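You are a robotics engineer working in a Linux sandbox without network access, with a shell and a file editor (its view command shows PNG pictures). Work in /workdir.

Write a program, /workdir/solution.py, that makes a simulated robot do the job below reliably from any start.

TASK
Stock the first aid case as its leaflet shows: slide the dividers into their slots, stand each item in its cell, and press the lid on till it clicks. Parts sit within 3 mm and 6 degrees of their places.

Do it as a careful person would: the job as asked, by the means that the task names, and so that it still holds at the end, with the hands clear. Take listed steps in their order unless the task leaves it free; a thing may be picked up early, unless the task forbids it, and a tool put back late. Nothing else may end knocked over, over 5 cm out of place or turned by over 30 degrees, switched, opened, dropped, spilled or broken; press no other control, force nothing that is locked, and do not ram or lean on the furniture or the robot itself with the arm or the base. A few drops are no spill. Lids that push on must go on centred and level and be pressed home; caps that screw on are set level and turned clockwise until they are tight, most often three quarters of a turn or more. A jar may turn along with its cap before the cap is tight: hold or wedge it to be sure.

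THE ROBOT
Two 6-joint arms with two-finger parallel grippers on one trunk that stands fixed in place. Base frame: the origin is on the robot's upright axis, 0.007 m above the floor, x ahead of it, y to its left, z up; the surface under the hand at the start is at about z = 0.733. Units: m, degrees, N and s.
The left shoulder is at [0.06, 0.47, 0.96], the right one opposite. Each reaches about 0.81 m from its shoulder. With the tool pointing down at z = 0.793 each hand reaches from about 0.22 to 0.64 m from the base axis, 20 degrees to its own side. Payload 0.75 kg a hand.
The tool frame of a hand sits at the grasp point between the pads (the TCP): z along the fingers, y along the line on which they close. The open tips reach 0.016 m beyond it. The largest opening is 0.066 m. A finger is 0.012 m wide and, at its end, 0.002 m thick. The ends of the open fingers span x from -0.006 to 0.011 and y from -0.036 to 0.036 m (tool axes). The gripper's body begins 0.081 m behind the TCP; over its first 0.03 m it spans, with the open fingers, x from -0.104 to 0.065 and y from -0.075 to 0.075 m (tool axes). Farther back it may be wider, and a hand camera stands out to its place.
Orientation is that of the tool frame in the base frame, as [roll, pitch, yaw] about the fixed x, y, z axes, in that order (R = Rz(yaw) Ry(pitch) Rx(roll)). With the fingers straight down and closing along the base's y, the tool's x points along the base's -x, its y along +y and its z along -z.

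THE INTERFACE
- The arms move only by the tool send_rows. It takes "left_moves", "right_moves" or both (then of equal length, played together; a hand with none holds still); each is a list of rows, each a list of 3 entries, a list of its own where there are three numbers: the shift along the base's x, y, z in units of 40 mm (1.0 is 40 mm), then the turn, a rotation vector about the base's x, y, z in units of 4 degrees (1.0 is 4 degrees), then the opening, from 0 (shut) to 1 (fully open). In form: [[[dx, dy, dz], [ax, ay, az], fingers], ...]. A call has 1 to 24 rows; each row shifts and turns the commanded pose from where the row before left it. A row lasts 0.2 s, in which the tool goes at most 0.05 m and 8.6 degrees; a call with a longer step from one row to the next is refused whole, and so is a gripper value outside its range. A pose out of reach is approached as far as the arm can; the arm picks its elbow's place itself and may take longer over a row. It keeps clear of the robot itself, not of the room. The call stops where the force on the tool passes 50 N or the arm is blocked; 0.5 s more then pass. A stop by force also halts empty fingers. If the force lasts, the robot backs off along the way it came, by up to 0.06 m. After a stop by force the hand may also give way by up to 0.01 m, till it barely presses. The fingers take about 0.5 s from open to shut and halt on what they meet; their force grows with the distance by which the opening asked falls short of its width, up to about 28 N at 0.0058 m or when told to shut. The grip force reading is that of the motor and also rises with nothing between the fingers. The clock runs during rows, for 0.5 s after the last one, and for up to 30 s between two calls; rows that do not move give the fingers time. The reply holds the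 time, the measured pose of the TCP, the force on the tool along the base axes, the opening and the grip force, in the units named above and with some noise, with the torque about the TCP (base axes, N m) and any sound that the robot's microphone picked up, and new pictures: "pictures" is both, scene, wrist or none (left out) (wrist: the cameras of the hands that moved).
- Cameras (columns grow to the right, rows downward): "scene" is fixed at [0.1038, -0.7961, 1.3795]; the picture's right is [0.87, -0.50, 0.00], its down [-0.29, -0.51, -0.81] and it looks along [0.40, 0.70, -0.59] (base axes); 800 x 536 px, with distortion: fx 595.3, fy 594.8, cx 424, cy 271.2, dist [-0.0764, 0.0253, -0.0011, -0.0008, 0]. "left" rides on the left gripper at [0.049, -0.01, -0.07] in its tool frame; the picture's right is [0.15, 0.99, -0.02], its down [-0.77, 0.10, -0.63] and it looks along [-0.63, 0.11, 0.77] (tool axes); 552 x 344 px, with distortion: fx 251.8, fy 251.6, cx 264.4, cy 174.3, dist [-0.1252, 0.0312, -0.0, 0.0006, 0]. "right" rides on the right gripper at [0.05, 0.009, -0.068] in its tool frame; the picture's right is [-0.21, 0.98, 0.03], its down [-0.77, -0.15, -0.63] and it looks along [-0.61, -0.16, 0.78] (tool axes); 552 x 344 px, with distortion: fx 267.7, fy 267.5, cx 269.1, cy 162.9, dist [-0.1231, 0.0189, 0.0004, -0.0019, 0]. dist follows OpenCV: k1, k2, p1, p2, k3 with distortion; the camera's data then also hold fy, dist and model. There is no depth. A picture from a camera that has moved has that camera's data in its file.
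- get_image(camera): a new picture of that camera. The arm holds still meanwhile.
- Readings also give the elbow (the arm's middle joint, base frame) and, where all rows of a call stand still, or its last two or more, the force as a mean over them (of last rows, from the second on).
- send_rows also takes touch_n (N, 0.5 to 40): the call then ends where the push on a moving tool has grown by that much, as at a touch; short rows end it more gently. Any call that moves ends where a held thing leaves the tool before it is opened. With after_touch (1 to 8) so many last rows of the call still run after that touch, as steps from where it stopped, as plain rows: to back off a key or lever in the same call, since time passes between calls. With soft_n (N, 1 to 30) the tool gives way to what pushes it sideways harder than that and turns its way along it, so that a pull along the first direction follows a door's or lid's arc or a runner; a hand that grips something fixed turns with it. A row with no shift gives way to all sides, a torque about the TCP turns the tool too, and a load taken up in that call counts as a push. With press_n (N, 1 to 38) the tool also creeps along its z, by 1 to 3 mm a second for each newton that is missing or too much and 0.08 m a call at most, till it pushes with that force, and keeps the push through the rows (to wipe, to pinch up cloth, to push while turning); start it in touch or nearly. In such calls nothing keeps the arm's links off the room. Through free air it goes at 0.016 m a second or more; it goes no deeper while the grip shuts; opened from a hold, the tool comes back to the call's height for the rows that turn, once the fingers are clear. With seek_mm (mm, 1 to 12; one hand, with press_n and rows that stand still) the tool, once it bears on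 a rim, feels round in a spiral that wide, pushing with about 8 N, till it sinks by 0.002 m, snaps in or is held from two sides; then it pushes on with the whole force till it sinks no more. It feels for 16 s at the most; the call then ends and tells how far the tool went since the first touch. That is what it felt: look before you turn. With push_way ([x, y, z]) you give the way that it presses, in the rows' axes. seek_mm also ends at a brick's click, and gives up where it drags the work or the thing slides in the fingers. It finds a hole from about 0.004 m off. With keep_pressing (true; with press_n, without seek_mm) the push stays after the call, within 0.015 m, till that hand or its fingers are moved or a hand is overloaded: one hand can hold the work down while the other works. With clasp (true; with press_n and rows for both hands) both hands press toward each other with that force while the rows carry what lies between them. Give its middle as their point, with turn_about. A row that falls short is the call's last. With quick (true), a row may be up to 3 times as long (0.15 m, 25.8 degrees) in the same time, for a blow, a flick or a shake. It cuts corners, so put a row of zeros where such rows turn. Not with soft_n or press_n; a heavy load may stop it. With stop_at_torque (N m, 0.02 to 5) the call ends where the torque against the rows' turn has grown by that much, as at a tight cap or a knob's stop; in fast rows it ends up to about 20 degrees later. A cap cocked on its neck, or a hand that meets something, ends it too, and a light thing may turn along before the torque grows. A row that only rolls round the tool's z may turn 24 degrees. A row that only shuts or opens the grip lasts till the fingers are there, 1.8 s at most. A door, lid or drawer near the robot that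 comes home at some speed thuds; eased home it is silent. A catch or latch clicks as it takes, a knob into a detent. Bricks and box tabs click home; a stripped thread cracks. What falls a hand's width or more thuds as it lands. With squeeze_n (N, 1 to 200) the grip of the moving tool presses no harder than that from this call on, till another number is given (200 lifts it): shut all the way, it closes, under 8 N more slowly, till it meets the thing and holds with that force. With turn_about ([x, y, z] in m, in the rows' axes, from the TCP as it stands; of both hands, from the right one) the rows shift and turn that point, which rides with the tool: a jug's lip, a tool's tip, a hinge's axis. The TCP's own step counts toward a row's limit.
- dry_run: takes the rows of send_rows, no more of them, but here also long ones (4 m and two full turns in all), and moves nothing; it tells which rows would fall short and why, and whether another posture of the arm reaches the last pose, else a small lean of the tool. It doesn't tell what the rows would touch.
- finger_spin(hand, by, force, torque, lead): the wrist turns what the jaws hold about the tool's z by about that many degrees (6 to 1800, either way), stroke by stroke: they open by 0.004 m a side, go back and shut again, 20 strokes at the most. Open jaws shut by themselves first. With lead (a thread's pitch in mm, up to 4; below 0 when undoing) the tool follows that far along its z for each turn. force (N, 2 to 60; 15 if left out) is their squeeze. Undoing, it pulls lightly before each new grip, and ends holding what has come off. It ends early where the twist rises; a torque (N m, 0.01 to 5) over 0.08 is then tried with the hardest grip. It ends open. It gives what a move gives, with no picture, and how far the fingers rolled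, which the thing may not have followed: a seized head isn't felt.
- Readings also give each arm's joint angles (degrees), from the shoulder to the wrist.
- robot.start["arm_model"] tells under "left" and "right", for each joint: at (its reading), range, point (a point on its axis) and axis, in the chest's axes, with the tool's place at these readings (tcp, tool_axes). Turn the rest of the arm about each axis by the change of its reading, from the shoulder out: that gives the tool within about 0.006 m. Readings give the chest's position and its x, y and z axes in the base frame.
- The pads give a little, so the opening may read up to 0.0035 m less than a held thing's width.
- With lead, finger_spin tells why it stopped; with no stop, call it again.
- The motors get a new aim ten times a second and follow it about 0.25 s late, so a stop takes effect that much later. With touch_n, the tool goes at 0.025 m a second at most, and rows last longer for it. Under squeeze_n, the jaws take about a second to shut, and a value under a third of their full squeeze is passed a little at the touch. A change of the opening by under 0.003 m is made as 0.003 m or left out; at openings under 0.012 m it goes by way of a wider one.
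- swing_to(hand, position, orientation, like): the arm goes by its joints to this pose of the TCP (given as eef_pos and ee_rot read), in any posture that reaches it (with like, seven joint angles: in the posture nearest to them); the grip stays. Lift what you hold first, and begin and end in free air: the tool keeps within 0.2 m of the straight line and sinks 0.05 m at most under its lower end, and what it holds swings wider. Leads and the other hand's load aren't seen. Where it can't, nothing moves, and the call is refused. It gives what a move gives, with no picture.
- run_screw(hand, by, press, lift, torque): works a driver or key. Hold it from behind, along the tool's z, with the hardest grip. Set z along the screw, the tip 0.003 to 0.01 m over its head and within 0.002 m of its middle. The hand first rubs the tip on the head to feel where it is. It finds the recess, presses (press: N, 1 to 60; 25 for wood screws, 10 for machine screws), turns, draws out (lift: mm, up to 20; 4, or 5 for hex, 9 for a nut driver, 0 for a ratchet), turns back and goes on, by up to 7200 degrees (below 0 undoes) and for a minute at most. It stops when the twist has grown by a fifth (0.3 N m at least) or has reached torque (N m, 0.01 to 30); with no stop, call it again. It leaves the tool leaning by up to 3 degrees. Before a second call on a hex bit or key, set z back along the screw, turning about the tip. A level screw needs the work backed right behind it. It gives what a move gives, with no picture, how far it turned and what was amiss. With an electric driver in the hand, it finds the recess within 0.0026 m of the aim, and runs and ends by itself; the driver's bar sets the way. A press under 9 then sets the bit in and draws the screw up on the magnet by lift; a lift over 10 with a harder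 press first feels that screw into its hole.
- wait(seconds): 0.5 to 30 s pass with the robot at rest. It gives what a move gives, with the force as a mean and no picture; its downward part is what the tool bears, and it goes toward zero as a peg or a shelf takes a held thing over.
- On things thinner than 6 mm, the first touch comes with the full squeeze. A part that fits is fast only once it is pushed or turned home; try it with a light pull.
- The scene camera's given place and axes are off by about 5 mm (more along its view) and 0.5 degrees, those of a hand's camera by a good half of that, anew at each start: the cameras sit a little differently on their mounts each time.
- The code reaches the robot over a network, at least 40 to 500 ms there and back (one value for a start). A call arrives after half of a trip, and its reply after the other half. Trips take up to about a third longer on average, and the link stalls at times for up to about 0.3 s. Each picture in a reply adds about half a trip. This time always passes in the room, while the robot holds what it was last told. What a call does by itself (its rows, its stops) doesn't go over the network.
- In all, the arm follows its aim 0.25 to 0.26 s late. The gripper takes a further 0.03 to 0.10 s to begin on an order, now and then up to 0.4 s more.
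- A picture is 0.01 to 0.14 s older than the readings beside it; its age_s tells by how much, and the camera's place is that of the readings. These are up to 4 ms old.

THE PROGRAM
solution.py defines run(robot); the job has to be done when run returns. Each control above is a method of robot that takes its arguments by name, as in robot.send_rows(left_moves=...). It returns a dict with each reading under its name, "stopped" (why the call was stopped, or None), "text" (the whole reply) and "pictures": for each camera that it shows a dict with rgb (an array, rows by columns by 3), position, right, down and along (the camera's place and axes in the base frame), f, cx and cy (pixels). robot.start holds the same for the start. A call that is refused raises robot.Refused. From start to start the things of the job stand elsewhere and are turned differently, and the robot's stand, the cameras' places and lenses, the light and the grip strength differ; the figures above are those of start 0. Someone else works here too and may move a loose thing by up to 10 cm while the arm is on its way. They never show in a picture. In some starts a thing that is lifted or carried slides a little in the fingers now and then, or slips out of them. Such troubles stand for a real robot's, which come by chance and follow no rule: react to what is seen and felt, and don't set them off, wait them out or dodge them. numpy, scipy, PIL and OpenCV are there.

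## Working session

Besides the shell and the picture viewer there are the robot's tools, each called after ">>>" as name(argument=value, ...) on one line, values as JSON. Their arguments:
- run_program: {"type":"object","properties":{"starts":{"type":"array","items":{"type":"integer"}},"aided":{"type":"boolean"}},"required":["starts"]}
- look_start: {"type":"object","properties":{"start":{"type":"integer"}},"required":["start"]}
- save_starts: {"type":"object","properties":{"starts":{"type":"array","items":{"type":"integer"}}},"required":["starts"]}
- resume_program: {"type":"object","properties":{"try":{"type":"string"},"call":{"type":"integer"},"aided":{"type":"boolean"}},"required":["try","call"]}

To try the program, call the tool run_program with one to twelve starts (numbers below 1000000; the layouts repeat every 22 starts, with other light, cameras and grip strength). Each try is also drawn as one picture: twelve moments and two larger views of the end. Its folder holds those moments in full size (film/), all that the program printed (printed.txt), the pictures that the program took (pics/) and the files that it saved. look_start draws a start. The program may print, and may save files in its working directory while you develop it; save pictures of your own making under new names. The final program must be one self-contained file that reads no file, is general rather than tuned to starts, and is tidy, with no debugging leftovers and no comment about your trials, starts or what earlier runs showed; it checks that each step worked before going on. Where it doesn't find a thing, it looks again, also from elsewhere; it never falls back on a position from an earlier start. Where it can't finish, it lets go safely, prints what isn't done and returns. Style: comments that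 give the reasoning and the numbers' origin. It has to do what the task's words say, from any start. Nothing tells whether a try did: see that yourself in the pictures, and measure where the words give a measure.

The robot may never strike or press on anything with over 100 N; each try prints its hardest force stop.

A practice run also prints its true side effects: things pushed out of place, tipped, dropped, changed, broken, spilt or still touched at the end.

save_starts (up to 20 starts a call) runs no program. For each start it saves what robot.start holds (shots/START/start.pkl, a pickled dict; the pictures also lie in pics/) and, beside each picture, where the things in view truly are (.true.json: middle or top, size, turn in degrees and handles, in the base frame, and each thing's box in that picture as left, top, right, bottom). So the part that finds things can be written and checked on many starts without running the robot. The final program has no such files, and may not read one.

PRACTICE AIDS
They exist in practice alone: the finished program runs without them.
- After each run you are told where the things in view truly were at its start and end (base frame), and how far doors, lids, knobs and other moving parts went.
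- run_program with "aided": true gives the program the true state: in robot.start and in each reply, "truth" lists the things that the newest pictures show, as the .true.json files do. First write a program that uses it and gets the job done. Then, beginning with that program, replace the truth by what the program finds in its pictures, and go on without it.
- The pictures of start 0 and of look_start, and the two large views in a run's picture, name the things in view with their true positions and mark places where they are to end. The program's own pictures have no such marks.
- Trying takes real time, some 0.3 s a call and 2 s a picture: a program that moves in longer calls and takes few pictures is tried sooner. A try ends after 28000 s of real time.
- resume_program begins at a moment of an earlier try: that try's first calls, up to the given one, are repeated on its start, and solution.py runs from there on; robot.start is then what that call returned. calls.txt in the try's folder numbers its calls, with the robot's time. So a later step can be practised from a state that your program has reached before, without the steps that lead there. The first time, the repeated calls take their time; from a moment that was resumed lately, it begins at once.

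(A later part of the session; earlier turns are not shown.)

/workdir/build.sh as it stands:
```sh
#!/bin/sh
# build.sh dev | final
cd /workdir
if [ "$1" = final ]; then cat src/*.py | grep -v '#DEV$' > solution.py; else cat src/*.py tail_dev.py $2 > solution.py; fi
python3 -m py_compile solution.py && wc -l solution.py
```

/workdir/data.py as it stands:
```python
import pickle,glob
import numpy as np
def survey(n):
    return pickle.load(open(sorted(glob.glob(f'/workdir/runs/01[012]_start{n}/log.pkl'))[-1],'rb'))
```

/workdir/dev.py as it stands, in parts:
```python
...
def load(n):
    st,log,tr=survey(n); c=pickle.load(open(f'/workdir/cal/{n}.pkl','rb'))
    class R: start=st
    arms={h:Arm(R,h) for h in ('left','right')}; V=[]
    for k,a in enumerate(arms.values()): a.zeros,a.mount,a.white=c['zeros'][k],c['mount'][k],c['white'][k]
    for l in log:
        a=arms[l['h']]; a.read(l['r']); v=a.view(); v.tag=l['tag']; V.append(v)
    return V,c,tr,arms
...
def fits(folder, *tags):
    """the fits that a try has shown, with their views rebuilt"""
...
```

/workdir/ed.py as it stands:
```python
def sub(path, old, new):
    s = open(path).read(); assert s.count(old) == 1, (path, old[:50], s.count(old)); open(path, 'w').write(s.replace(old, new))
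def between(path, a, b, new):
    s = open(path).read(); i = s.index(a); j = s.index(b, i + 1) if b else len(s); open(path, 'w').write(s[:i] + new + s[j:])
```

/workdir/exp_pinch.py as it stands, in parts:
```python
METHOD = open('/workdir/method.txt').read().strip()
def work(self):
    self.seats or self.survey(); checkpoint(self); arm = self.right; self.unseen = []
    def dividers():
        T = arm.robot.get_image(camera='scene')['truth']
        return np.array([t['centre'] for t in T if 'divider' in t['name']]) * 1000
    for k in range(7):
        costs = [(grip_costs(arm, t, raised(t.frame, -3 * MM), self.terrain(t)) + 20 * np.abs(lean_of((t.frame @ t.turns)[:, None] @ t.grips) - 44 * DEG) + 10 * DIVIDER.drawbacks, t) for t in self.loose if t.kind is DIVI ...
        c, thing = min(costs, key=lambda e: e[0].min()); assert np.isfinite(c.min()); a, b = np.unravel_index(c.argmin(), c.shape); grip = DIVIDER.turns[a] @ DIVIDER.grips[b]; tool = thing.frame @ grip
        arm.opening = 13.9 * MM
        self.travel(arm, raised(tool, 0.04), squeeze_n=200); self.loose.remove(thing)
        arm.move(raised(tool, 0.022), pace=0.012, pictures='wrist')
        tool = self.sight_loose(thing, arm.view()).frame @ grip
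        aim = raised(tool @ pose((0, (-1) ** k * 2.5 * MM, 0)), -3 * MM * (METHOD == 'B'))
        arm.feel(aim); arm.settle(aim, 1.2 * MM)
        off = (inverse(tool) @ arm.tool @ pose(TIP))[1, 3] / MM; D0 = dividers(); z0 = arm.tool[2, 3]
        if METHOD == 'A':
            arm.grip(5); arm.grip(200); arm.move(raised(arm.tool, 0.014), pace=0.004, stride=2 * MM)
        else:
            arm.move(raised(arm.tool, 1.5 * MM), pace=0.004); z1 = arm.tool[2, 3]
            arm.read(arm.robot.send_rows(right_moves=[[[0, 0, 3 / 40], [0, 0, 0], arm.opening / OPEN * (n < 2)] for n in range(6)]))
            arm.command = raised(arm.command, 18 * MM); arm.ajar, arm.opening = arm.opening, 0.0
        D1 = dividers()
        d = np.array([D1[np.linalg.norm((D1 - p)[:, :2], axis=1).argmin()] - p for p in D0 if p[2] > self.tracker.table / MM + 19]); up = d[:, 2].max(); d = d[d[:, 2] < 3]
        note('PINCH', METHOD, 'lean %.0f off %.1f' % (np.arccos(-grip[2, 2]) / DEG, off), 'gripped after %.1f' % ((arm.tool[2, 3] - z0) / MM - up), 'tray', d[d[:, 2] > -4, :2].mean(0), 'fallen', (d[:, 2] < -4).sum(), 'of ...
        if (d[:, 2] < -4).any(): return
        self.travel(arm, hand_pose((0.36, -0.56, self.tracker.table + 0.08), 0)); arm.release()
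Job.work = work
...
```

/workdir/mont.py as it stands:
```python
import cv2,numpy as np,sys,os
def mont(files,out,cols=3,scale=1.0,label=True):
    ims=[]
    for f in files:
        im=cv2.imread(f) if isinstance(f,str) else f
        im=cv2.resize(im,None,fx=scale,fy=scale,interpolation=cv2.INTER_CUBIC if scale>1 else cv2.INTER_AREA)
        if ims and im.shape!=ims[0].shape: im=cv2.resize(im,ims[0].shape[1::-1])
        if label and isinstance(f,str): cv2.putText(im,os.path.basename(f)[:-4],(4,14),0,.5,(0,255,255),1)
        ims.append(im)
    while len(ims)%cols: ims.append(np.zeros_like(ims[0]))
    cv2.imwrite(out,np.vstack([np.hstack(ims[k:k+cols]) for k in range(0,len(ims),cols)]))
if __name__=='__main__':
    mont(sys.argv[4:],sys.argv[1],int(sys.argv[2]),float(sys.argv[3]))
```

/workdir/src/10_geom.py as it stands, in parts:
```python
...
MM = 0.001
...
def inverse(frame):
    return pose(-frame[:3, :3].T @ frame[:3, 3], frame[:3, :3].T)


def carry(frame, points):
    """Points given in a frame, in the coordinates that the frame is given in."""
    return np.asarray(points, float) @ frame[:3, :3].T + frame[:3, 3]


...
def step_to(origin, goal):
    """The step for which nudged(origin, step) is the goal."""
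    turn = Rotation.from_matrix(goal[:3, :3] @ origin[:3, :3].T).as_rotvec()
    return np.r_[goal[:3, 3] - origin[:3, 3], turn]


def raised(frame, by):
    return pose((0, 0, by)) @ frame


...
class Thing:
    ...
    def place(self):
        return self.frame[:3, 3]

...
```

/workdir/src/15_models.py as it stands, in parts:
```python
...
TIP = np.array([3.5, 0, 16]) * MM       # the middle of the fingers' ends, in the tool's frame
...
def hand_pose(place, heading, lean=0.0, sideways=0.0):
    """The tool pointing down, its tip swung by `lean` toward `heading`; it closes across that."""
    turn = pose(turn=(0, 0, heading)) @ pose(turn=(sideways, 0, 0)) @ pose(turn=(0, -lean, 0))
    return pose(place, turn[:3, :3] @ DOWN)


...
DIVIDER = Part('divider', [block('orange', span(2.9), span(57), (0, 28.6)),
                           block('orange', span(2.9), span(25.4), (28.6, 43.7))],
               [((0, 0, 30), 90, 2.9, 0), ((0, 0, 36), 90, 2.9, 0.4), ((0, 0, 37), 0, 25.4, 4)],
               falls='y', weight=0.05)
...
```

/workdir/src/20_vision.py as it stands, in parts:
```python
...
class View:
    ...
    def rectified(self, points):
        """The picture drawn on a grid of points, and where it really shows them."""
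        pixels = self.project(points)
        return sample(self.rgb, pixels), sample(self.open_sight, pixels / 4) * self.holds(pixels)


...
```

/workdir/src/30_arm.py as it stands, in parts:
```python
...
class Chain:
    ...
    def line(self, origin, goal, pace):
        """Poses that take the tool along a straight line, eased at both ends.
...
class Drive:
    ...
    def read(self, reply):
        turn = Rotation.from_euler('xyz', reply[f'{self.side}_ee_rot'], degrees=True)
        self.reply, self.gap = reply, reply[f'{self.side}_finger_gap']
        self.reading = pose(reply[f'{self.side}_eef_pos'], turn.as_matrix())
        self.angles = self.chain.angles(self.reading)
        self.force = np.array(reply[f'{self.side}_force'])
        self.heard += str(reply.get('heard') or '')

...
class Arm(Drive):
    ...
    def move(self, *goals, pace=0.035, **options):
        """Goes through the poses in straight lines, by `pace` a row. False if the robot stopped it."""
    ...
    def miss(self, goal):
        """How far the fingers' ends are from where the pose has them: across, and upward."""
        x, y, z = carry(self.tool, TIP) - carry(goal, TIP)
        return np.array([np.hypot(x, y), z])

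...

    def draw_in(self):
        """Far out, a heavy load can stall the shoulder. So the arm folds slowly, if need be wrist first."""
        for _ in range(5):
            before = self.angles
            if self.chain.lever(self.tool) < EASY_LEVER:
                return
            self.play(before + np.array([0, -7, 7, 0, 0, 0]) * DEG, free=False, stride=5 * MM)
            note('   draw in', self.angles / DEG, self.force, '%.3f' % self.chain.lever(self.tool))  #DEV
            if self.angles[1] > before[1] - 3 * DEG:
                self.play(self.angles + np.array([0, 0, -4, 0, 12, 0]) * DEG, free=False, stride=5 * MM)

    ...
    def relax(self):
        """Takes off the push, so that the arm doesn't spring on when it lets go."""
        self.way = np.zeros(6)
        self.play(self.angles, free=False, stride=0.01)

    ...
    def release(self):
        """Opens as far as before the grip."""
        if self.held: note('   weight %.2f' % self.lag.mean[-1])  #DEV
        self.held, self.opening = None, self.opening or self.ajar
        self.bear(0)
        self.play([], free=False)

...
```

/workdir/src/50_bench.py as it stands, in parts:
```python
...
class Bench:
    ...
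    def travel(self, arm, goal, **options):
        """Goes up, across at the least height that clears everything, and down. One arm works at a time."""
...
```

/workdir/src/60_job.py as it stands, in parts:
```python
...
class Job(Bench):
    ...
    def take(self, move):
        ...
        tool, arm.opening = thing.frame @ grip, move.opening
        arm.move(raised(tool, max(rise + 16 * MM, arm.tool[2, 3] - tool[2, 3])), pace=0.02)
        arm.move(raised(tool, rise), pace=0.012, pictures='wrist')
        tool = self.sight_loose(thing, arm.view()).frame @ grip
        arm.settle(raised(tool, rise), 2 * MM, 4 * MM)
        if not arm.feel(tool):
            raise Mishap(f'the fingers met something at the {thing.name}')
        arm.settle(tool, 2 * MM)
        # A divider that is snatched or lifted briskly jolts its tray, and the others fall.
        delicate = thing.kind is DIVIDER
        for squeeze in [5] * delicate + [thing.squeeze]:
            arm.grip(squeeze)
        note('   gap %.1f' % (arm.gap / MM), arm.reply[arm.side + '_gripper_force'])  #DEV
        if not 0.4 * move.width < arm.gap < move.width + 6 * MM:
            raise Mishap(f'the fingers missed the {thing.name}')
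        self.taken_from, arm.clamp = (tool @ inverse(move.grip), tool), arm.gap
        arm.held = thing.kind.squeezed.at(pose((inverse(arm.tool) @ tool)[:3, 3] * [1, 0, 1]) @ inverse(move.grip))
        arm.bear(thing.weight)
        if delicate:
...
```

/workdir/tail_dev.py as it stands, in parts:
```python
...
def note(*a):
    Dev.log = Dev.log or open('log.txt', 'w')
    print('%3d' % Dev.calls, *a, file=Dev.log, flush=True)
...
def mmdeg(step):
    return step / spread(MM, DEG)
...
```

>>> run_program(starts=[111], aided=true)

```text
start 111: the program ran to its end; ended at 208 s after 63 calls; force stops 0; side effects: aid divider on the floor; aid divider on the floor; aid divider on the floor; picture: runs/043_start111/film.png
truly, at the start (base frame, m): first aid case middle [0.57, 0.122, 0.762], turned -92.0 degrees; case divider middle [0.451, -0.14, 0.77], turned 96.0 degrees; case divider middle [0.449, -0.166, 0.77], turned 86.0 degrees; case divider middle [0.461, -0.231, 0.77], turned 91.0 degrees; case divider middle [0.454, -0.275, 0.77], turned 107.0 degrees; case divider middle [0.497, -0.115, 0.77], turned 76.0 degrees; case divider middle [0.525, -0.19, 0.77], turned 96.0 degrees; case divider middle [0.517, -0.25, 0.77], turned 99.0 degrees; case divider middle [0.509, -0.313, 0.77], turned 77.0 degrees; eye wash bottle middle [0.414, 0.307, 0.782], turned 93.0 degrees; burn gel jar middle [0.464, 0.512, 0.776], turned 8.0 degrees; bandage strip box middle [0.59, 0.335, 0.781], turned 110.0 degrees; gauze pad box middle [0.579, 0.403, 0.777], turned -169.0 degrees; elastic bandage middle [0.48, 0.444, 0.775]; exam glove box middle [0.551, 0.527, 0.779], turned 168.0 degrees; iodine bottle middle [0.483, 0.375, 0.783], turned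 132.0 degrees
truly, at the end (base frame, m): first aid case middle [0.57, 0.122, 0.762], turned -92.0 degrees; case divider middle [0.451, -0.14, 0.77], turned 96.0 degrees; case divider middle [0.449, -0.166, 0.77], turned 86.0 degrees; case divider middle [0.076, -0.567, 0.005], turned 105.0 degrees; case divider middle [0.459, -0.284, 0.754], turned 96.0 degrees; case divider middle [0.497, -0.115, 0.77], turned 76.0 degrees; case divider middle [0.087, -0.553, 0.008], turned 95.0 degrees; case divider middle [0.52, -0.269, 0.749], turned 94.0 degrees; eye wash bottle middle [0.414, 0.307, 0.782], turned 93.0 degrees; burn gel jar middle [0.464, 0.512, 0.776], turned 8.0 degrees; bandage strip box middle [0.59, 0.335, 0.781], turned 110.0 degrees; gauze pad box middle [0.579, 0.403, 0.777], turned -169.0 degrees; elastic bandage middle [0.48, 0.444, 0.775]; exam glove box middle [0.551, 0.527, 0.779], turned 168.0 degrees; iodine bottle middle [0.483, 0.375, 0.783], turned 132.0 degrees; cotton ball jar middle [0.396, 0.405, 0.776], turned 57.0 degrees
Not done, as the divider is not where it was. Still to be put in place: divider, divider, divider, divider, divider, divider, divider, divider, elastic bandage, exam glove box, iodine bottle, cotton ball jar, cold spray can, alcohol wipe box, eye wash bottle, burn gel jar, bandage strip box, gauze pad box, lid.
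calls 63 cpu 42
```

```bash
cd /workdir && grep -h -E "PINCH|CHECKP" runs/043*/log.txt
```

```text
 27 CHECKPOINT 19 cpu 41
 37 PINCH B lean 45 off 2.3 gripped after 5.7 tray [0. 0.] fallen 0 of 7
 47 PINCH B lean 45 off -2.2 gripped after 5.7 tray [0. 0.] fallen 0 of 5
 56 PINCH B lean 45 off 1.8 gripped after 6.7 tray [0.  0.3] fallen 0 of 3
```

```bash
cd /workdir && cat > t.py <<'E'
import pickle,sys,numpy as np
s,R=pickle.load(open(f'runs/{sys.argv[1]}/replies.pkl','rb'))
for k,(n,a,r) in enumerate(R,1):
    if k<int(sys.argv[2]): continue
    T=r.get('truth')
    print(k,n[:4],np.round(np.array(r.get('right_eef_pos',[0]))*1000).astype(int),r.get('right_finger_gap'),' '.join('%d/%d'%(round(-t['centre'][1]*1000),round(t['centre'][2]*1000)-700) for t in T if 'divider' in t['name']) if T else '')
E
python3 t.py 043_start111 29
```

```text
29 send [ 452 -233  855] 0.0138 140/70 166/70 231/70 275/70 115/70 190/70 250/70 313/70
30 send [ 451 -232  831] 0.0138 140/70 166/70 231/70 275/70 115/70 190/70 250/70 313/70
31 send [ 452 -232  813] 0.0138 140/70 166/70 231/70 275/70 115/70 190/70 250/70 313/70
32 send [ 453 -232  786] 0.0138 140/70 166/70 231/70 275/70 115/70 190/70 250/70 313/70
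33 send [ 454 -232  787] 0.0138 140/70 166/70 231/70 275/70 115/70 190/70 250/70 313/70
34 get_ [0] None 140/70 166/70 231/70 275/70 115/70 190/70 250/70 313/70
35 send [ 454 -233  788] 0.0138 140/70 166/70 231/70 275/70 115/70 190/70 250/70 313/70
36 send [ 455 -232  805] 0.0021 140/70 166/70 229/83 275/70 115/70 190/70 250/70 313/70
37 get_ [0] None 140/70 166/70 229/83 275/70 115/70 190/70 250/70 313/70
38 send [ 359 -560  821] 0.0021 140/70 166/70 560/100 284/54 115/70 190/70 250/70 313/70
39 send [ 359 -561  821] 0.0021 140/70 166/70 560/100 284/54 115/70 190/70 250/70 313/70
40 send [ 358 -560  820] 0.0141 140/70 166/70 527/-634 284/54 115/70 190/70 250/70 313/70
41 send [ 498 -311  831] 0.0141 140/70 166/70 567/-695 284/54 115/70 190/70 250/70 313/70
42 send [ 498 -311  812] 0.0141 567/-695 284/54 115/70 190/70 250/70 313/70
43 send [ 499 -317  786] 0.0141 567/-695 284/54 115/70 190/70 250/70 313/70
44 get_ [0] None 140/70 166/70 284/54 115/70 190/70 250/70 313/70
45 send [ 500 -317  789] 0.0141 140/70 166/70 284/54 115/70 190/70 250/70 313/70
46 send [ 500 -318  805] 0.0021 140/70 166/70 284/54 115/70 190/70 250/70 317/83
47 get_ [0] None 140/70 166/70 284/54 115/70 190/70 250/70 317/83
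48 send [ 361 -562  823] 0.0021 140/70 166/70 284/54 115/70 190/70 250/70 562/101
49 send [ 361 -562  823] 0.0141 140/70 166/70 284/54 115/70 190/70 250/70 525/-656
50 send [ 514 -194  831] 0.0141 140/70 166/70 284/54 115/70 190/70 250/70 473/-695
51 send [ 516 -193  814] 0.0141 140/70 166/70 284/54 115/70 190/70 250/70 473/-695
52 send [ 519 -193  787] 0.0141 140/70 166/70 284/54 115/70 190/70 250/70 473/-695
53 get_ [0] None 166/70 284/54 115/70 190/70 250/70
54 send [ 520 -192  790] 0.0141 166/70 284/54 115/70 190/70 250/70
55 send [ 519 -192  805] 0.0021 166/70 284/54 115/70 188/81 249/70
56 get_ [0] None 166/70 284/54 115/70 188/81 249/70
57 send [ 360 -560  823] 0.0021 166/70 284/54 115/70 560/102 269/49
58 send [ 360 -560  823] 0.0141 166/70 284/54 115/70 545/-656 269/49
59 send [ 508 -252  831] 0.0141 166/70 284/54 115/70 553/-692 269/49
60 send [ 508 -252  812] 0.0141 284/54 115/70 553/-692 269/49
61 send [ 508 -252  812] 0.0141 284/54 115/70 553/-692 269/49
62 send [ 508 -252  851] 0.0141 284/54 115/70 553/-692 269/49
63 send [ 299 -478 1051] 0.0141 284/54 115/70 553/-692 269/49
```

```bash
cd /workdir && python3 - <<'E'
from ed import *
sub('exp_pinch.py',"        self.travel(arm, hand_pose((0.36, -0.56, self.tracker.table + 0.08), 0)); arm.release()","        arm.move(raised(tool, 0.08)); self.travel(arm, hand_pose((0.36, -0.56, self.tracker.table + 0.14), 0)); arm.release()")
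sub('exp_pinch.py',"    for k in range(7):\n","    for k in range(7):\n        METHOD = 'BBBBAAA'[k]\n")
E
./build.sh dev exp_pinch.py
```

```text
2191 solution.py
```

>>> run_program(starts=[111,89,90,100], aided=true)

```text
start 111: the program ran to its end; ended at 236 s after 81 calls; force stops 0; side effects: aid divider on the floor; aid divider on the floor; aid divider on the floor; aid divider on the floor; aid divider is still touched; picture: runs/044_start111/film.png
truly, at the start (base frame, m): first aid case middle [0.57, 0.122, 0.762], turned -92.0 degrees; case divider middle [0.451, -0.14, 0.77], turned 96.0 degrees; case divider middle [0.449, -0.166, 0.77], turned 86.0 degrees; case divider middle [0.461, -0.231, 0.77], turned 91.0 degrees; case divider middle [0.454, -0.275, 0.77], turned 107.0 degrees; case divider middle [0.497, -0.115, 0.77], turned 76.0 degrees; case divider middle [0.525, -0.19, 0.77], turned 96.0 degrees; case divider middle [0.517, -0.25, 0.77], turned 99.0 degrees; case divider middle [0.509, -0.313, 0.77], turned 77.0 degrees; eye wash bottle middle [0.414, 0.307, 0.782], turned 93.0 degrees; burn gel jar middle [0.464, 0.512, 0.776], turned 8.0 degrees; bandage strip box middle [0.59, 0.335, 0.781], turned 110.0 degrees; gauze pad box middle [0.579, 0.403, 0.777], turned -169.0 degrees; elastic bandage middle [0.48, 0.444, 0.775]; exam glove box middle [0.551, 0.527, 0.779], turned 168.0 degrees; iodine bottle middle [0.483, 0.375, 0.783], turned 132.0 degrees
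truly, at the end (base frame, m): first aid case middle [0.57, 0.122, 0.762], turned -92.0 degrees; case divider middle [0.452, -0.134, 0.753], turned 91.0 degrees; case divider middle [0.448, -0.153, 0.755], turned 91.0 degrees; case divider middle [0.458, -0.278, 0.754], turned 97.0 degrees; case divider middle [0.282, -0.48, 1.038], turned 90.0 degrees; case divider middle [-0.033, -0.455, 0.005], turned -47.0 degrees; eye wash bottle middle [0.414, 0.307, 0.782], turned 93.0 degrees; burn gel jar middle [0.464, 0.512, 0.776], turned 8.0 degrees; bandage strip box middle [0.59, 0.335, 0.781], turned 110.0 degrees; gauze pad box middle [0.579, 0.403, 0.777], turned -169.0 degrees; elastic bandage middle [0.48, 0.444, 0.775]; exam glove box middle [0.551, 0.527, 0.779], turned 168.0 degrees; iodine bottle middle [0.483, 0.375, 0.783], turned 132.0 degrees; cotton ball jar middle [0.396, 0.405, 0.776], turned 57.0 degrees; cold spray can middle [0.403, 0.501, 0.784], turned 111.0 degrees; alcohol wipe box middle [0.503, 0.306, 0.778], turned -88.0 degrees
solution.py:2187: RuntimeWarning: Mean of empty slice.
  note('PINCH', METHOD, 'lean %.0f off %.1f' % (np.arccos(-grip[2, 2]) / DEG, off), 'gripped after %.1f' % ((arm.tool[2, 3] - z0) / MM - up), 'tray', d[d[:, 2] > -4, :2].mean(0), 'fallen', (d[:, 2] < -4).sum(), 'of', len(d))
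  ret = um.true_divide(
The case is stocked and its lid has clicked home.
calls 81 cpu 41

start 89: the program ran to its end; ended at 211 s after 61 calls; force stops 0; side effects: aid divider on the floor; aid divider on the floor; aid divider is still touched; picture: runs/044_start89/film.png
truly, at the start (base frame, m): first aid case middle [0.57, 0.122, 0.762], turned -92.0 degrees; case divider middle [0.451, -0.14, 0.77], turned 96.0 degrees; case divider middle [0.449, -0.166, 0.77], turned 86.0 degrees; case divider middle [0.461, -0.231, 0.77], turned 91.0 degrees; case divider middle [0.454, -0.275, 0.77], turned 107.0 degrees; case divider middle [0.497, -0.115, 0.77], turned 76.0 degrees; case divider middle [0.525, -0.19, 0.77], turned 96.0 degrees; case divider middle [0.517, -0.25, 0.77], turned 99.0 degrees; case divider middle [0.509, -0.313, 0.77], turned 77.0 degrees; eye wash bottle middle [0.414, 0.307, 0.782], turned 93.0 degrees; burn gel jar middle [0.464, 0.512, 0.776], turned 8.0 degrees; bandage strip box middle [0.59, 0.335, 0.781], turned 110.0 degrees; gauze pad box middle [0.579, 0.403, 0.777], turned -169.0 degrees; elastic bandage middle [0.48, 0.444, 0.775]; exam glove box middle [0.551, 0.527, 0.779], turned 168.0 degrees; iodine bottle middle [0.483, 0.375, 0.783], turned 132.0 degrees
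truly, at the end (base frame, m): first aid case middle [0.57, 0.122, 0.762], turned -92.0 degrees; case divider middle [0.45, -0.122, 0.756], turned 92.0 degrees; case divider middle [0.448, -0.147, 0.753], turned 94.0 degrees; case divider middle [0.453, -0.274, 0.77], turned 107.0 degrees; case divider middle [0.497, -0.115, 0.77], turned 76.0 degrees; case divider middle [0.525, -0.189, 0.77], turned 96.0 degrees; case divider middle [0.28, -0.481, 1.036], turned 90.0 degrees; eye wash bottle middle [0.414, 0.307, 0.782], turned 93.0 degrees; burn gel jar middle [0.464, 0.512, 0.776], turned 8.0 degrees; bandage strip box middle [0.59, 0.335, 0.781], turned 110.0 degrees; gauze pad box middle [0.579, 0.403, 0.777], turned -169.0 degrees; elastic bandage middle [0.48, 0.444, 0.775]; exam glove box middle [0.551, 0.527, 0.779], turned 168.0 degrees; iodine bottle middle [0.483, 0.375, 0.783], turned 132.0 degrees; cotton ball jar middle [0.396, 0.405, 0.776], turned 57.0 degrees; cold spray can middle [0.403, 0.501, 0.784], turned 111.0 degrees
The case is stocked and its lid has clicked home.
calls 61 cpu 41

start 90: the program ran to its end; ended at 165 s after 39 calls; force stops 0; side effects: aid divider is still touched; picture: runs/044_start90/film.png
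truly, at the start (base frame, m): first aid case middle [0.566, 0.146, 0.768], turned -77.0 degrees; case divider middle [0.454, -0.133, 0.776], turned 89.0 degrees; case divider middle [0.454, -0.171, 0.776], turned 95.0 degrees; case divider middle [0.488, -0.215, 0.776], turned 114.0 degrees; case divider middle [0.516, -0.286, 0.776], turned 108.0 degrees; case divider middle [0.518, -0.094, 0.776], turned -72.0 degrees; case divider middle [0.531, -0.154, 0.776], turned 90.0 degrees; case divider middle [0.553, -0.203, 0.776], turned 112.0 degrees; case divider middle [0.574, -0.303, 0.776], turned 122.0 degrees; eye wash bottle middle [0.41, 0.566, 0.787], turned 116.0 degrees; burn gel jar middle [0.331, 0.521, 0.781], turned 116.0 degrees; bandage strip box middle [0.518, 0.387, 0.786], turned -88.0 degrees; gauze pad box middle [0.475, 0.563, 0.782], turned -104.0 degrees; elastic bandage middle [0.41, 0.472, 0.78]; exam glove box middle [0.51, 0.474, 0.784], turned -51.0 degrees; iodine bottle middle [0.347, 0.458, 0.788], turned 177.0 degrees
truly, at the end (base frame, m): first aid case middle [0.566, 0.146, 0.768], turned -77.0 degrees; case divider middle [0.282, -0.478, 1.037], turned 90.0 degrees; case divider middle [0.454, -0.17, 0.776], turned 95.0 degrees; case divider middle [0.488, -0.214, 0.776], turned 114.0 degrees; case divider middle [0.516, -0.285, 0.776], turned 108.0 degrees; case divider middle [0.518, -0.093, 0.776], turned -72.0 degrees; case divider middle [0.532, -0.129, 0.755], turned 116.0 degrees; case divider middle [0.553, -0.202, 0.776], turned 112.0 degrees; case divider middle [0.574, -0.302, 0.776], turned 122.0 degrees; eye wash bottle middle [0.41, 0.566, 0.787], turned 116.0 degrees; burn gel jar middle [0.331, 0.521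, 0.781], turned 116.0 degrees; bandage strip box middle [0.518, 0.387, 0.786], turned -88.0 degrees; gauze pad box middle [0.475, 0.563, 0.782], turned -104.0 degrees; elastic bandage middle [0.41, 0.472, 0.78]; exam glove box middle [0.51, 0.474, 0.784], turned -51.0 degrees; iodine bottle middle [0.347, 0.458, 0.788], turned 177.0 degrees
The case is stocked and its lid has clicked home.
calls 39 cpu 40

start 100: the program ran to its end; ended at 152 s after 37 calls; force stops 0; side effects: aid divider is still touched; picture: runs/044_start100/film.png
truly, at the start (base frame, m): first aid case middle [0.533, 0.135, 0.767], turned -82.0 degrees; case divider middle [0.4, -0.086, 0.775], turned 91.0 degrees; case divider middle [0.4, -0.137, 0.775], turned 93.0 degrees; case divider middle [0.395, -0.205, 0.775], turned 96.0 degrees; case divider middle [0.393, -0.263, 0.775], turned 99.0 degrees; case divider middle [0.454, -0.073, 0.775], turned 87.0 degrees; case divider middle [0.477, -0.157, 0.775], turned 92.0 degrees; case divider middle [0.474, -0.237, 0.775], turned 72.0 degrees; case divider middle [0.456, -0.297, 0.775], turned 83.0 degrees; eye wash bottle middle [0.434, 0.376, 0.787], turned -127.0 degrees; burn gel jar middle [0.465, 0.523, 0.781], turned 114.0 degrees; bandage strip box middle [0.543, 0.363, 0.786], turned -102.0 degrees; gauze pad box middle [0.529, 0.544, 0.782], turned 144.0 degrees; elastic bandage middle [0.368, 0.33, 0.781]; exam glove box middle [0.526, 0.43, 0.784], turned 102.0 degrees; iodine bottle middle [0.433, 0.478, 0.788], turned 38.0 degrees
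truly, at the end (base frame, m): first aid case middle [0.533, 0.135, 0.767], turned -82.0 degrees; case divider middle [0.284, -0.481, 1.039], turned 90.0 degrees; case divider middle [0.4, -0.13, 0.76], turned 90.0 degrees; case divider middle [0.394, -0.183, 0.755], turned 98.0 degrees; case divider middle [0.395, -0.277, 0.764], turned 112.0 degrees; case divider middle [0.452, -0.064, 0.76], turned 78.0 degrees; case divider middle [0.477, -0.179, 0.755], turned 85.0 degrees; case divider middle [0.474, -0.235, 0.775], turned 71.0 degrees; case divider middle [0.455, -0.295, 0.775], turned 83.0 degrees; eye wash bottle middle [0.434, 0.376, 0.787], turned -127.0 degrees; burn gel jar middle [0.465, 0.523, 0.781], turned 114.0 degrees; bandage strip box middle [0.543, 0.363, 0.786], turned -102.0 degrees; gauze pad box middle [0.529, 0.544, 0.782], turned 144.0 degrees; elastic bandage middle [0.368, 0.33, 0.781]; exam glove box middle [0.526, 0.43, 0.784], turned 102.0 degrees; iodine bottle middle [0.433, 0.478, 0.788], turned 38.0 degrees
The case is stocked and its lid has clicked home.
calls 37 cpu 41
```

```bash
cd /workdir && for f in runs/044*/log.txt; do echo $f; grep -h -E "PINCH" $f; done
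```

```text
runs/044_start100/log.txt
 36 PINCH B lean 45 off 2.9 gripped after 5.7 tray [-0.5  2. ] fallen 5 of 7
runs/044_start111/log.txt
 37 PINCH B lean 45 off 2.4 gripped after 6.1 tray [0.1 0.1] fallen 0 of 7
 48 PINCH B lean 45 off -1.7 gripped after 7.7 tray [0. 0.] fallen 0 of 6
 58 PINCH B lean 45 off 1.7 gripped after 5.7 tray [0. 0.] fallen 0 of 4
 68 PINCH B lean 45 off -2.9 gripped after 5.4 tray [0. 0.] fallen 0 of 4
 80 PINCH A lean 45 off 2.4 gripped after -0.3 tray [nan nan] fallen 3 of 3
runs/044_start89/log.txt
 37 PINCH B lean 45 off 2.7 gripped after 4.9 tray [0. 0.] fallen 0 of 7
 47 PINCH B lean 45 off -2.1 gripped after 4.7 tray [0. 0.] fallen 0 of 6
 60 PINCH B lean 45 off 3.2 gripped after 6.6 tray [-0.3  0.7] fallen 2 of 5
runs/044_start90/log.txt
 38 PINCH B lean 45 off 2.9 gripped after 5.4 tray [0. 1.] fallen 1 of 7
```

```bash
cd /workdir
cat > t.py <<'E'
from dev import *
ims=[]
for fo in ('044_start111','044_start90','044_start100'):
    F=list(fits(fo)); T=[f for f in F if f.tag=='tray'][1]; D=[f.thing for f in F if f.tag=='divider' and f.support>.5]
    z=np.mean([d.place[2] for d in D]); c=np.mean([d.place for d in D],0); s=.0004
    xs=c[0]+np.arange(-.085,.085,s); ys=c[1]+np.arange(.15,-.15,-s); P=np.stack(np.meshgrid(xs,ys,z+.001,indexing='ij'),-1)[:,:,0]
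    row=[]
    for v in T.views[1:3]:
        im=np.clip(v.rectified(P)[0][...,::-1],0,255).astype(np.uint8).copy()
        px=lambda p:(int((ys[0]-p[1])/s),int((p[0]-xs[0])/s))
        for d in D: cv2.line(im,*[px(carry(d.frame,[0,e*.0285,0])) for e in (-1,1)],(255,0,0),1)
        for k,f in enumerate(f for f in F if f.tag=='before'): cv2.putText(im,str(k),px(f.thing.place),0,.7,(0,140,0),2)
        row.append(im)
    ims.append(np.hstack(row)[:424,:1496])
cv2.imwrite('v/a.png',np.vstack(ims))
E
python3 t.py 2>&1 | tail -3
```

```text
(no output)
```

View /workdir/v/a.png

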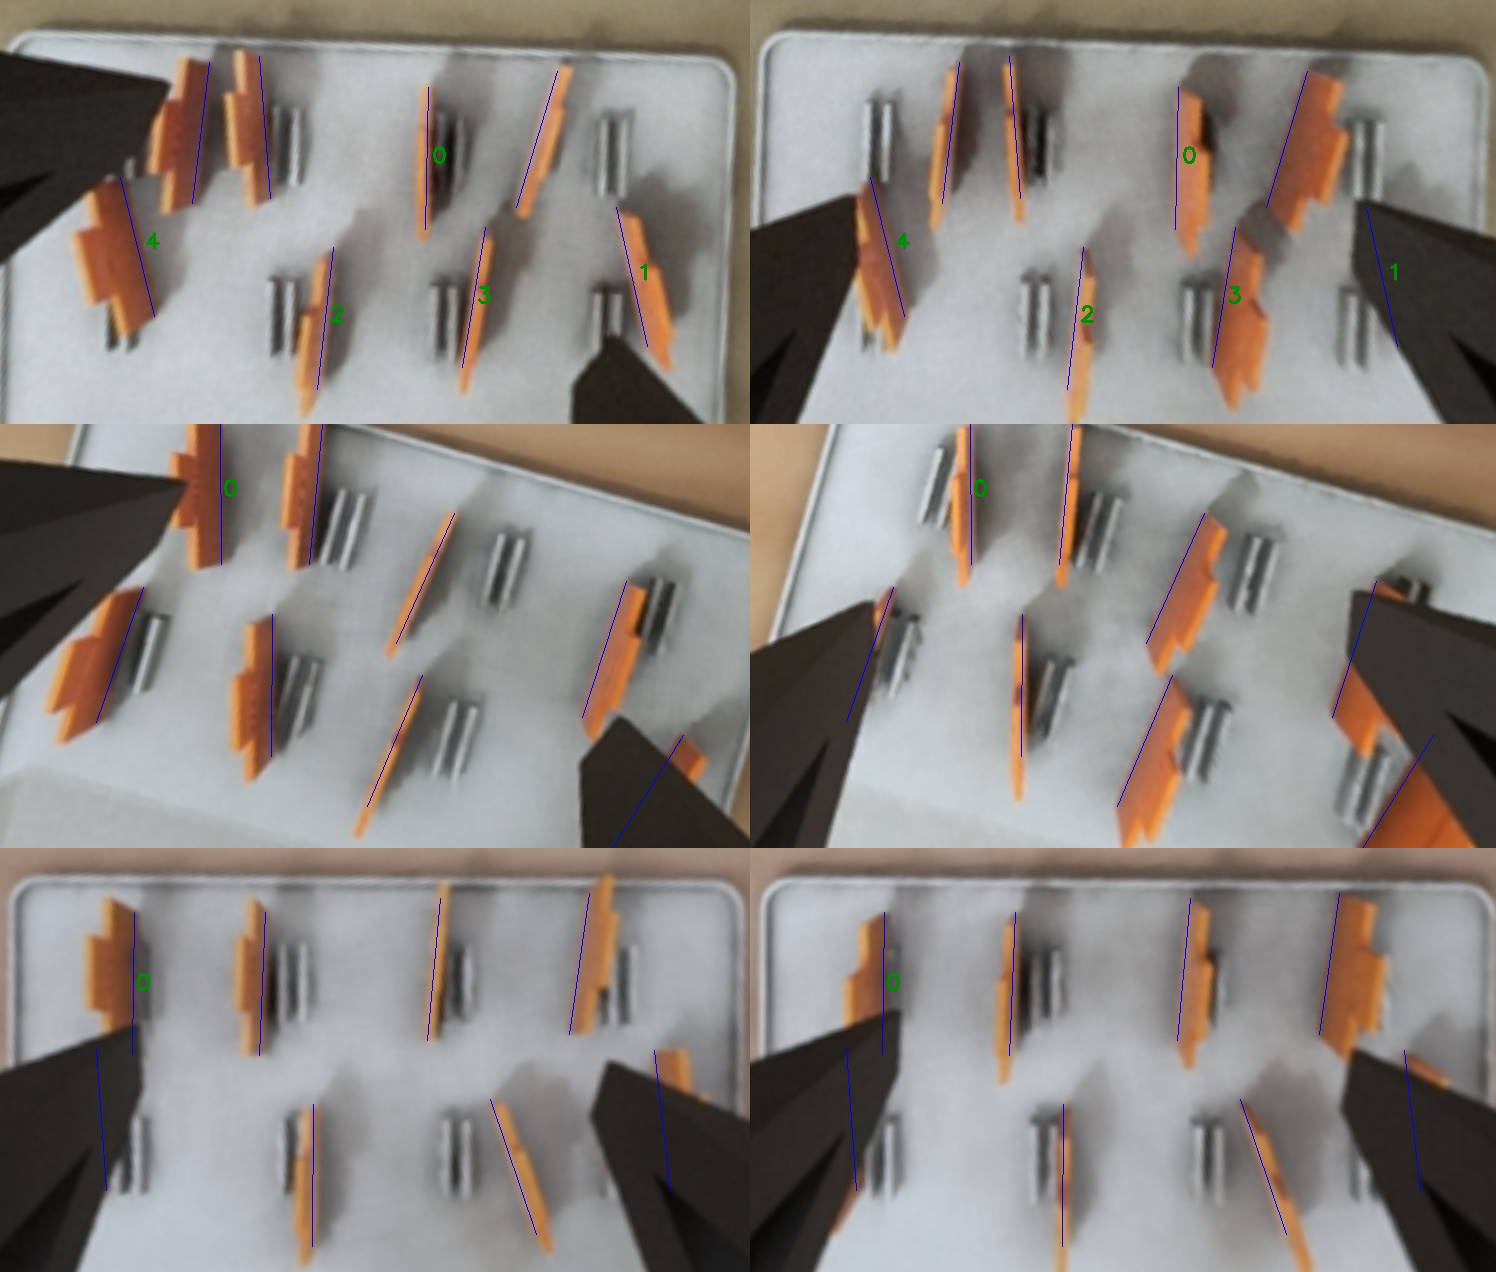

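```bash
cd /workdir && cat > t_jolt.py <<'E'
import pickle,sys,glob,re,numpy as np
from scipy.spatial.transform import Rotation
np.set_printoptions(precision=1,suppress=True,linewidth=200)
rows=[];names=[]
for f in sorted(sum((glob.glob(f'runs/{p}*/replies.pkl') for p in sys.argv[1:]),[])):
    s,R=pickle.load(open(f,'rb'))
    if s['t']>1: continue
    L=open(f.replace('replies.pkl','log.txt')).read().split('\n'); kind=None
    def D(k): return np.array([t['centre'] for t in R[k-1][2].get('truth',[]) if 'divider' in t['name']]).reshape(-1,3)*1000
    for l in L:
        w=l.split()
        if len(w)<2: continue
        if w[1]=='take': kind=w[2]; side=w[3]
        if w[1] in('feel','settle'): miss=np.array(l[l.index('[')+1:l.index(']')].split(),float); k0=int(w[0])
        if w[1]=='gap' and kind=='divider':
            kind=None; k1=int(w[0]); a,b=R[k0-1][2],R[k1-1][2]; M=Rotation.from_euler('xyz',a[side+'_ee_rot'],degrees=True).as_matrix(); p=np.array(a[side+'_eef_pos'])*1000
            A,B,C=D(k0),D(k1),D(k1+2)
            if not(len(A)==len(B)==len(C)>1): continue
            i=np.linalg.norm(A-p,axis=1).argmin(); o=(np.abs(A[:,2]-A[i,2])<.5)&(np.arange(len(A))!=i)
            if not o.any(): continue
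            y=M[:,1]; rows.append([np.degrees(np.arccos(-M[2,2])),miss[:3]@y,(np.array(b[side+'_eef_pos'])*1000-p)@y,(B[i]-A[i])@y,(B-A)[o].mean(0)@y,(C-B)[o].mean(0)@y,o.sum(),miss[5]]); names.append(f.split('/')[1]+' %d'%k0)
rows=np.array(rows); print(len(rows),'lean miss handmove own tray_close tray_lift n yaw'); print(rows.mean(0),rows.std(0))
for n,r in zip(names,rows):
    if max(abs(r[4]),abs(r[5]))>.3: print(n,r)
print('own vs miss+move: residual sd',np.std(rows[:,3]-rows[:,1]-rows[:,2]),'own>1.5:',(abs(rows[:,3])>1.5).sum())
E
python3 t_jolt.py 025 026 027 028 029 03[0-4]
```

```text
163 lean miss handmove own tray_close tray_lift n yaw
[20.2 -0.1  0.1 -0.1 -0.  -0.   4.1 -0. ] [14.6  0.7  0.8  0.9  0.1  0.2  2.   0.2]
025_start12 48 [52.1 -1.2  1.5 -0.1 -0.6  0.   7.  -0. ]
025_start12 149 [46.8  1.6 -0.5  1.   0.7  0.   4.   0.1]
025_start12 241 [46.8 -0.1 -1.9 -1.6  0.3  0.   3.  -0. ]
030_start12 48 [46.5 -1.4  1.6  0.1 -0.7  0.   7.  -0.3]
030_start71 143 [ 7.  -0.2  0.4 -0.1 -0.6  0.   2.  -0.1]
033_start73 48 [31.   1.5 -0.4  1.   0.9  0.   7.  -0. ]
033_start74 102 [20.9 -0.9  0.5  0.  -0.4  0.   5.  -0.3]
033_start74 158 [ 1.  -0.9  0.9  0.  -0.6  0.   2.  -0.1]
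033_start75 143 [ 1.9  0.3 -0.   0.   0.  -0.7  2.  -0.2]
033_start76 162 [ 6.3 -0.5  0.5 -1.   0.  -1.   1.  -0.2]
033_start79 122 [26.4 -0.6  0.   0.  -0.2 -0.9  6.   0.1]
033_start80 130 [15.9 -0.8  0.3 -0.   0.  -1.   3.  -0. ]
034_start83 52 [15.2 -1.   1.  -0.4 -0.1  0.7  7.   0.1]
034_start83 126 [ 5.   0.3 -1.1 -0.4  0.  -1.3  3.   0.1]
034_start87 110 [32.6 -0.6  0.6  0.1  0.  -0.7  6.  -0.2]
034_start89 113 [44.5 -0.   1.   1.   0.   0.7  4.   0.1]
own vs miss+move: residual sd 0.45527961606363826 own>1.5: 15
```

```bash
cd /workdir && cat > t.py <<'E'
from ed import *
sub('src/30_arm.py','''    def draw_in(self):''','''    def centre(self, goal, within):
        """Brings the fingers to rest on both sides of the pose, so that they won't push what they close on.

        The command jitters by half a mm from call to call, but friction holds a relaxed arm still.
        """
        for leeway in np.linspace(1, 2, 7):
            self.relax()
            note('      centre', mmdeg(step_to(goal, self.tool)), '%.1f' % (carry(inverse(goal) @ self.tool, TIP)[1] / MM))  #DEV
            if abs(carry(inverse(goal) @ self.tool, TIP)[1]) < leeway * within:
                break
            self.move(raised(goal, 8 * MM), goal, pace=0.008)

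    def draw_in(self):''')
sub('src/60_job.py','''        # A divider that is snatched or lifted briskly jolts its tray, and the others fall.
        delicate = thing.kind is DIVIDER
''','''        # A divider that is pushed, snatched or lifted briskly jolts its tray, and the others fall.
        delicate = thing.kind is DIVIDER
        if delicate:
            arm.centre(tool, 0.45 * MM)
''')
sub('t_jolt.py',"('feel','settle')","('feel','settle','centre')")
E
python3 t.py; ./build.sh dev
```

```text
2174 solution.py
```

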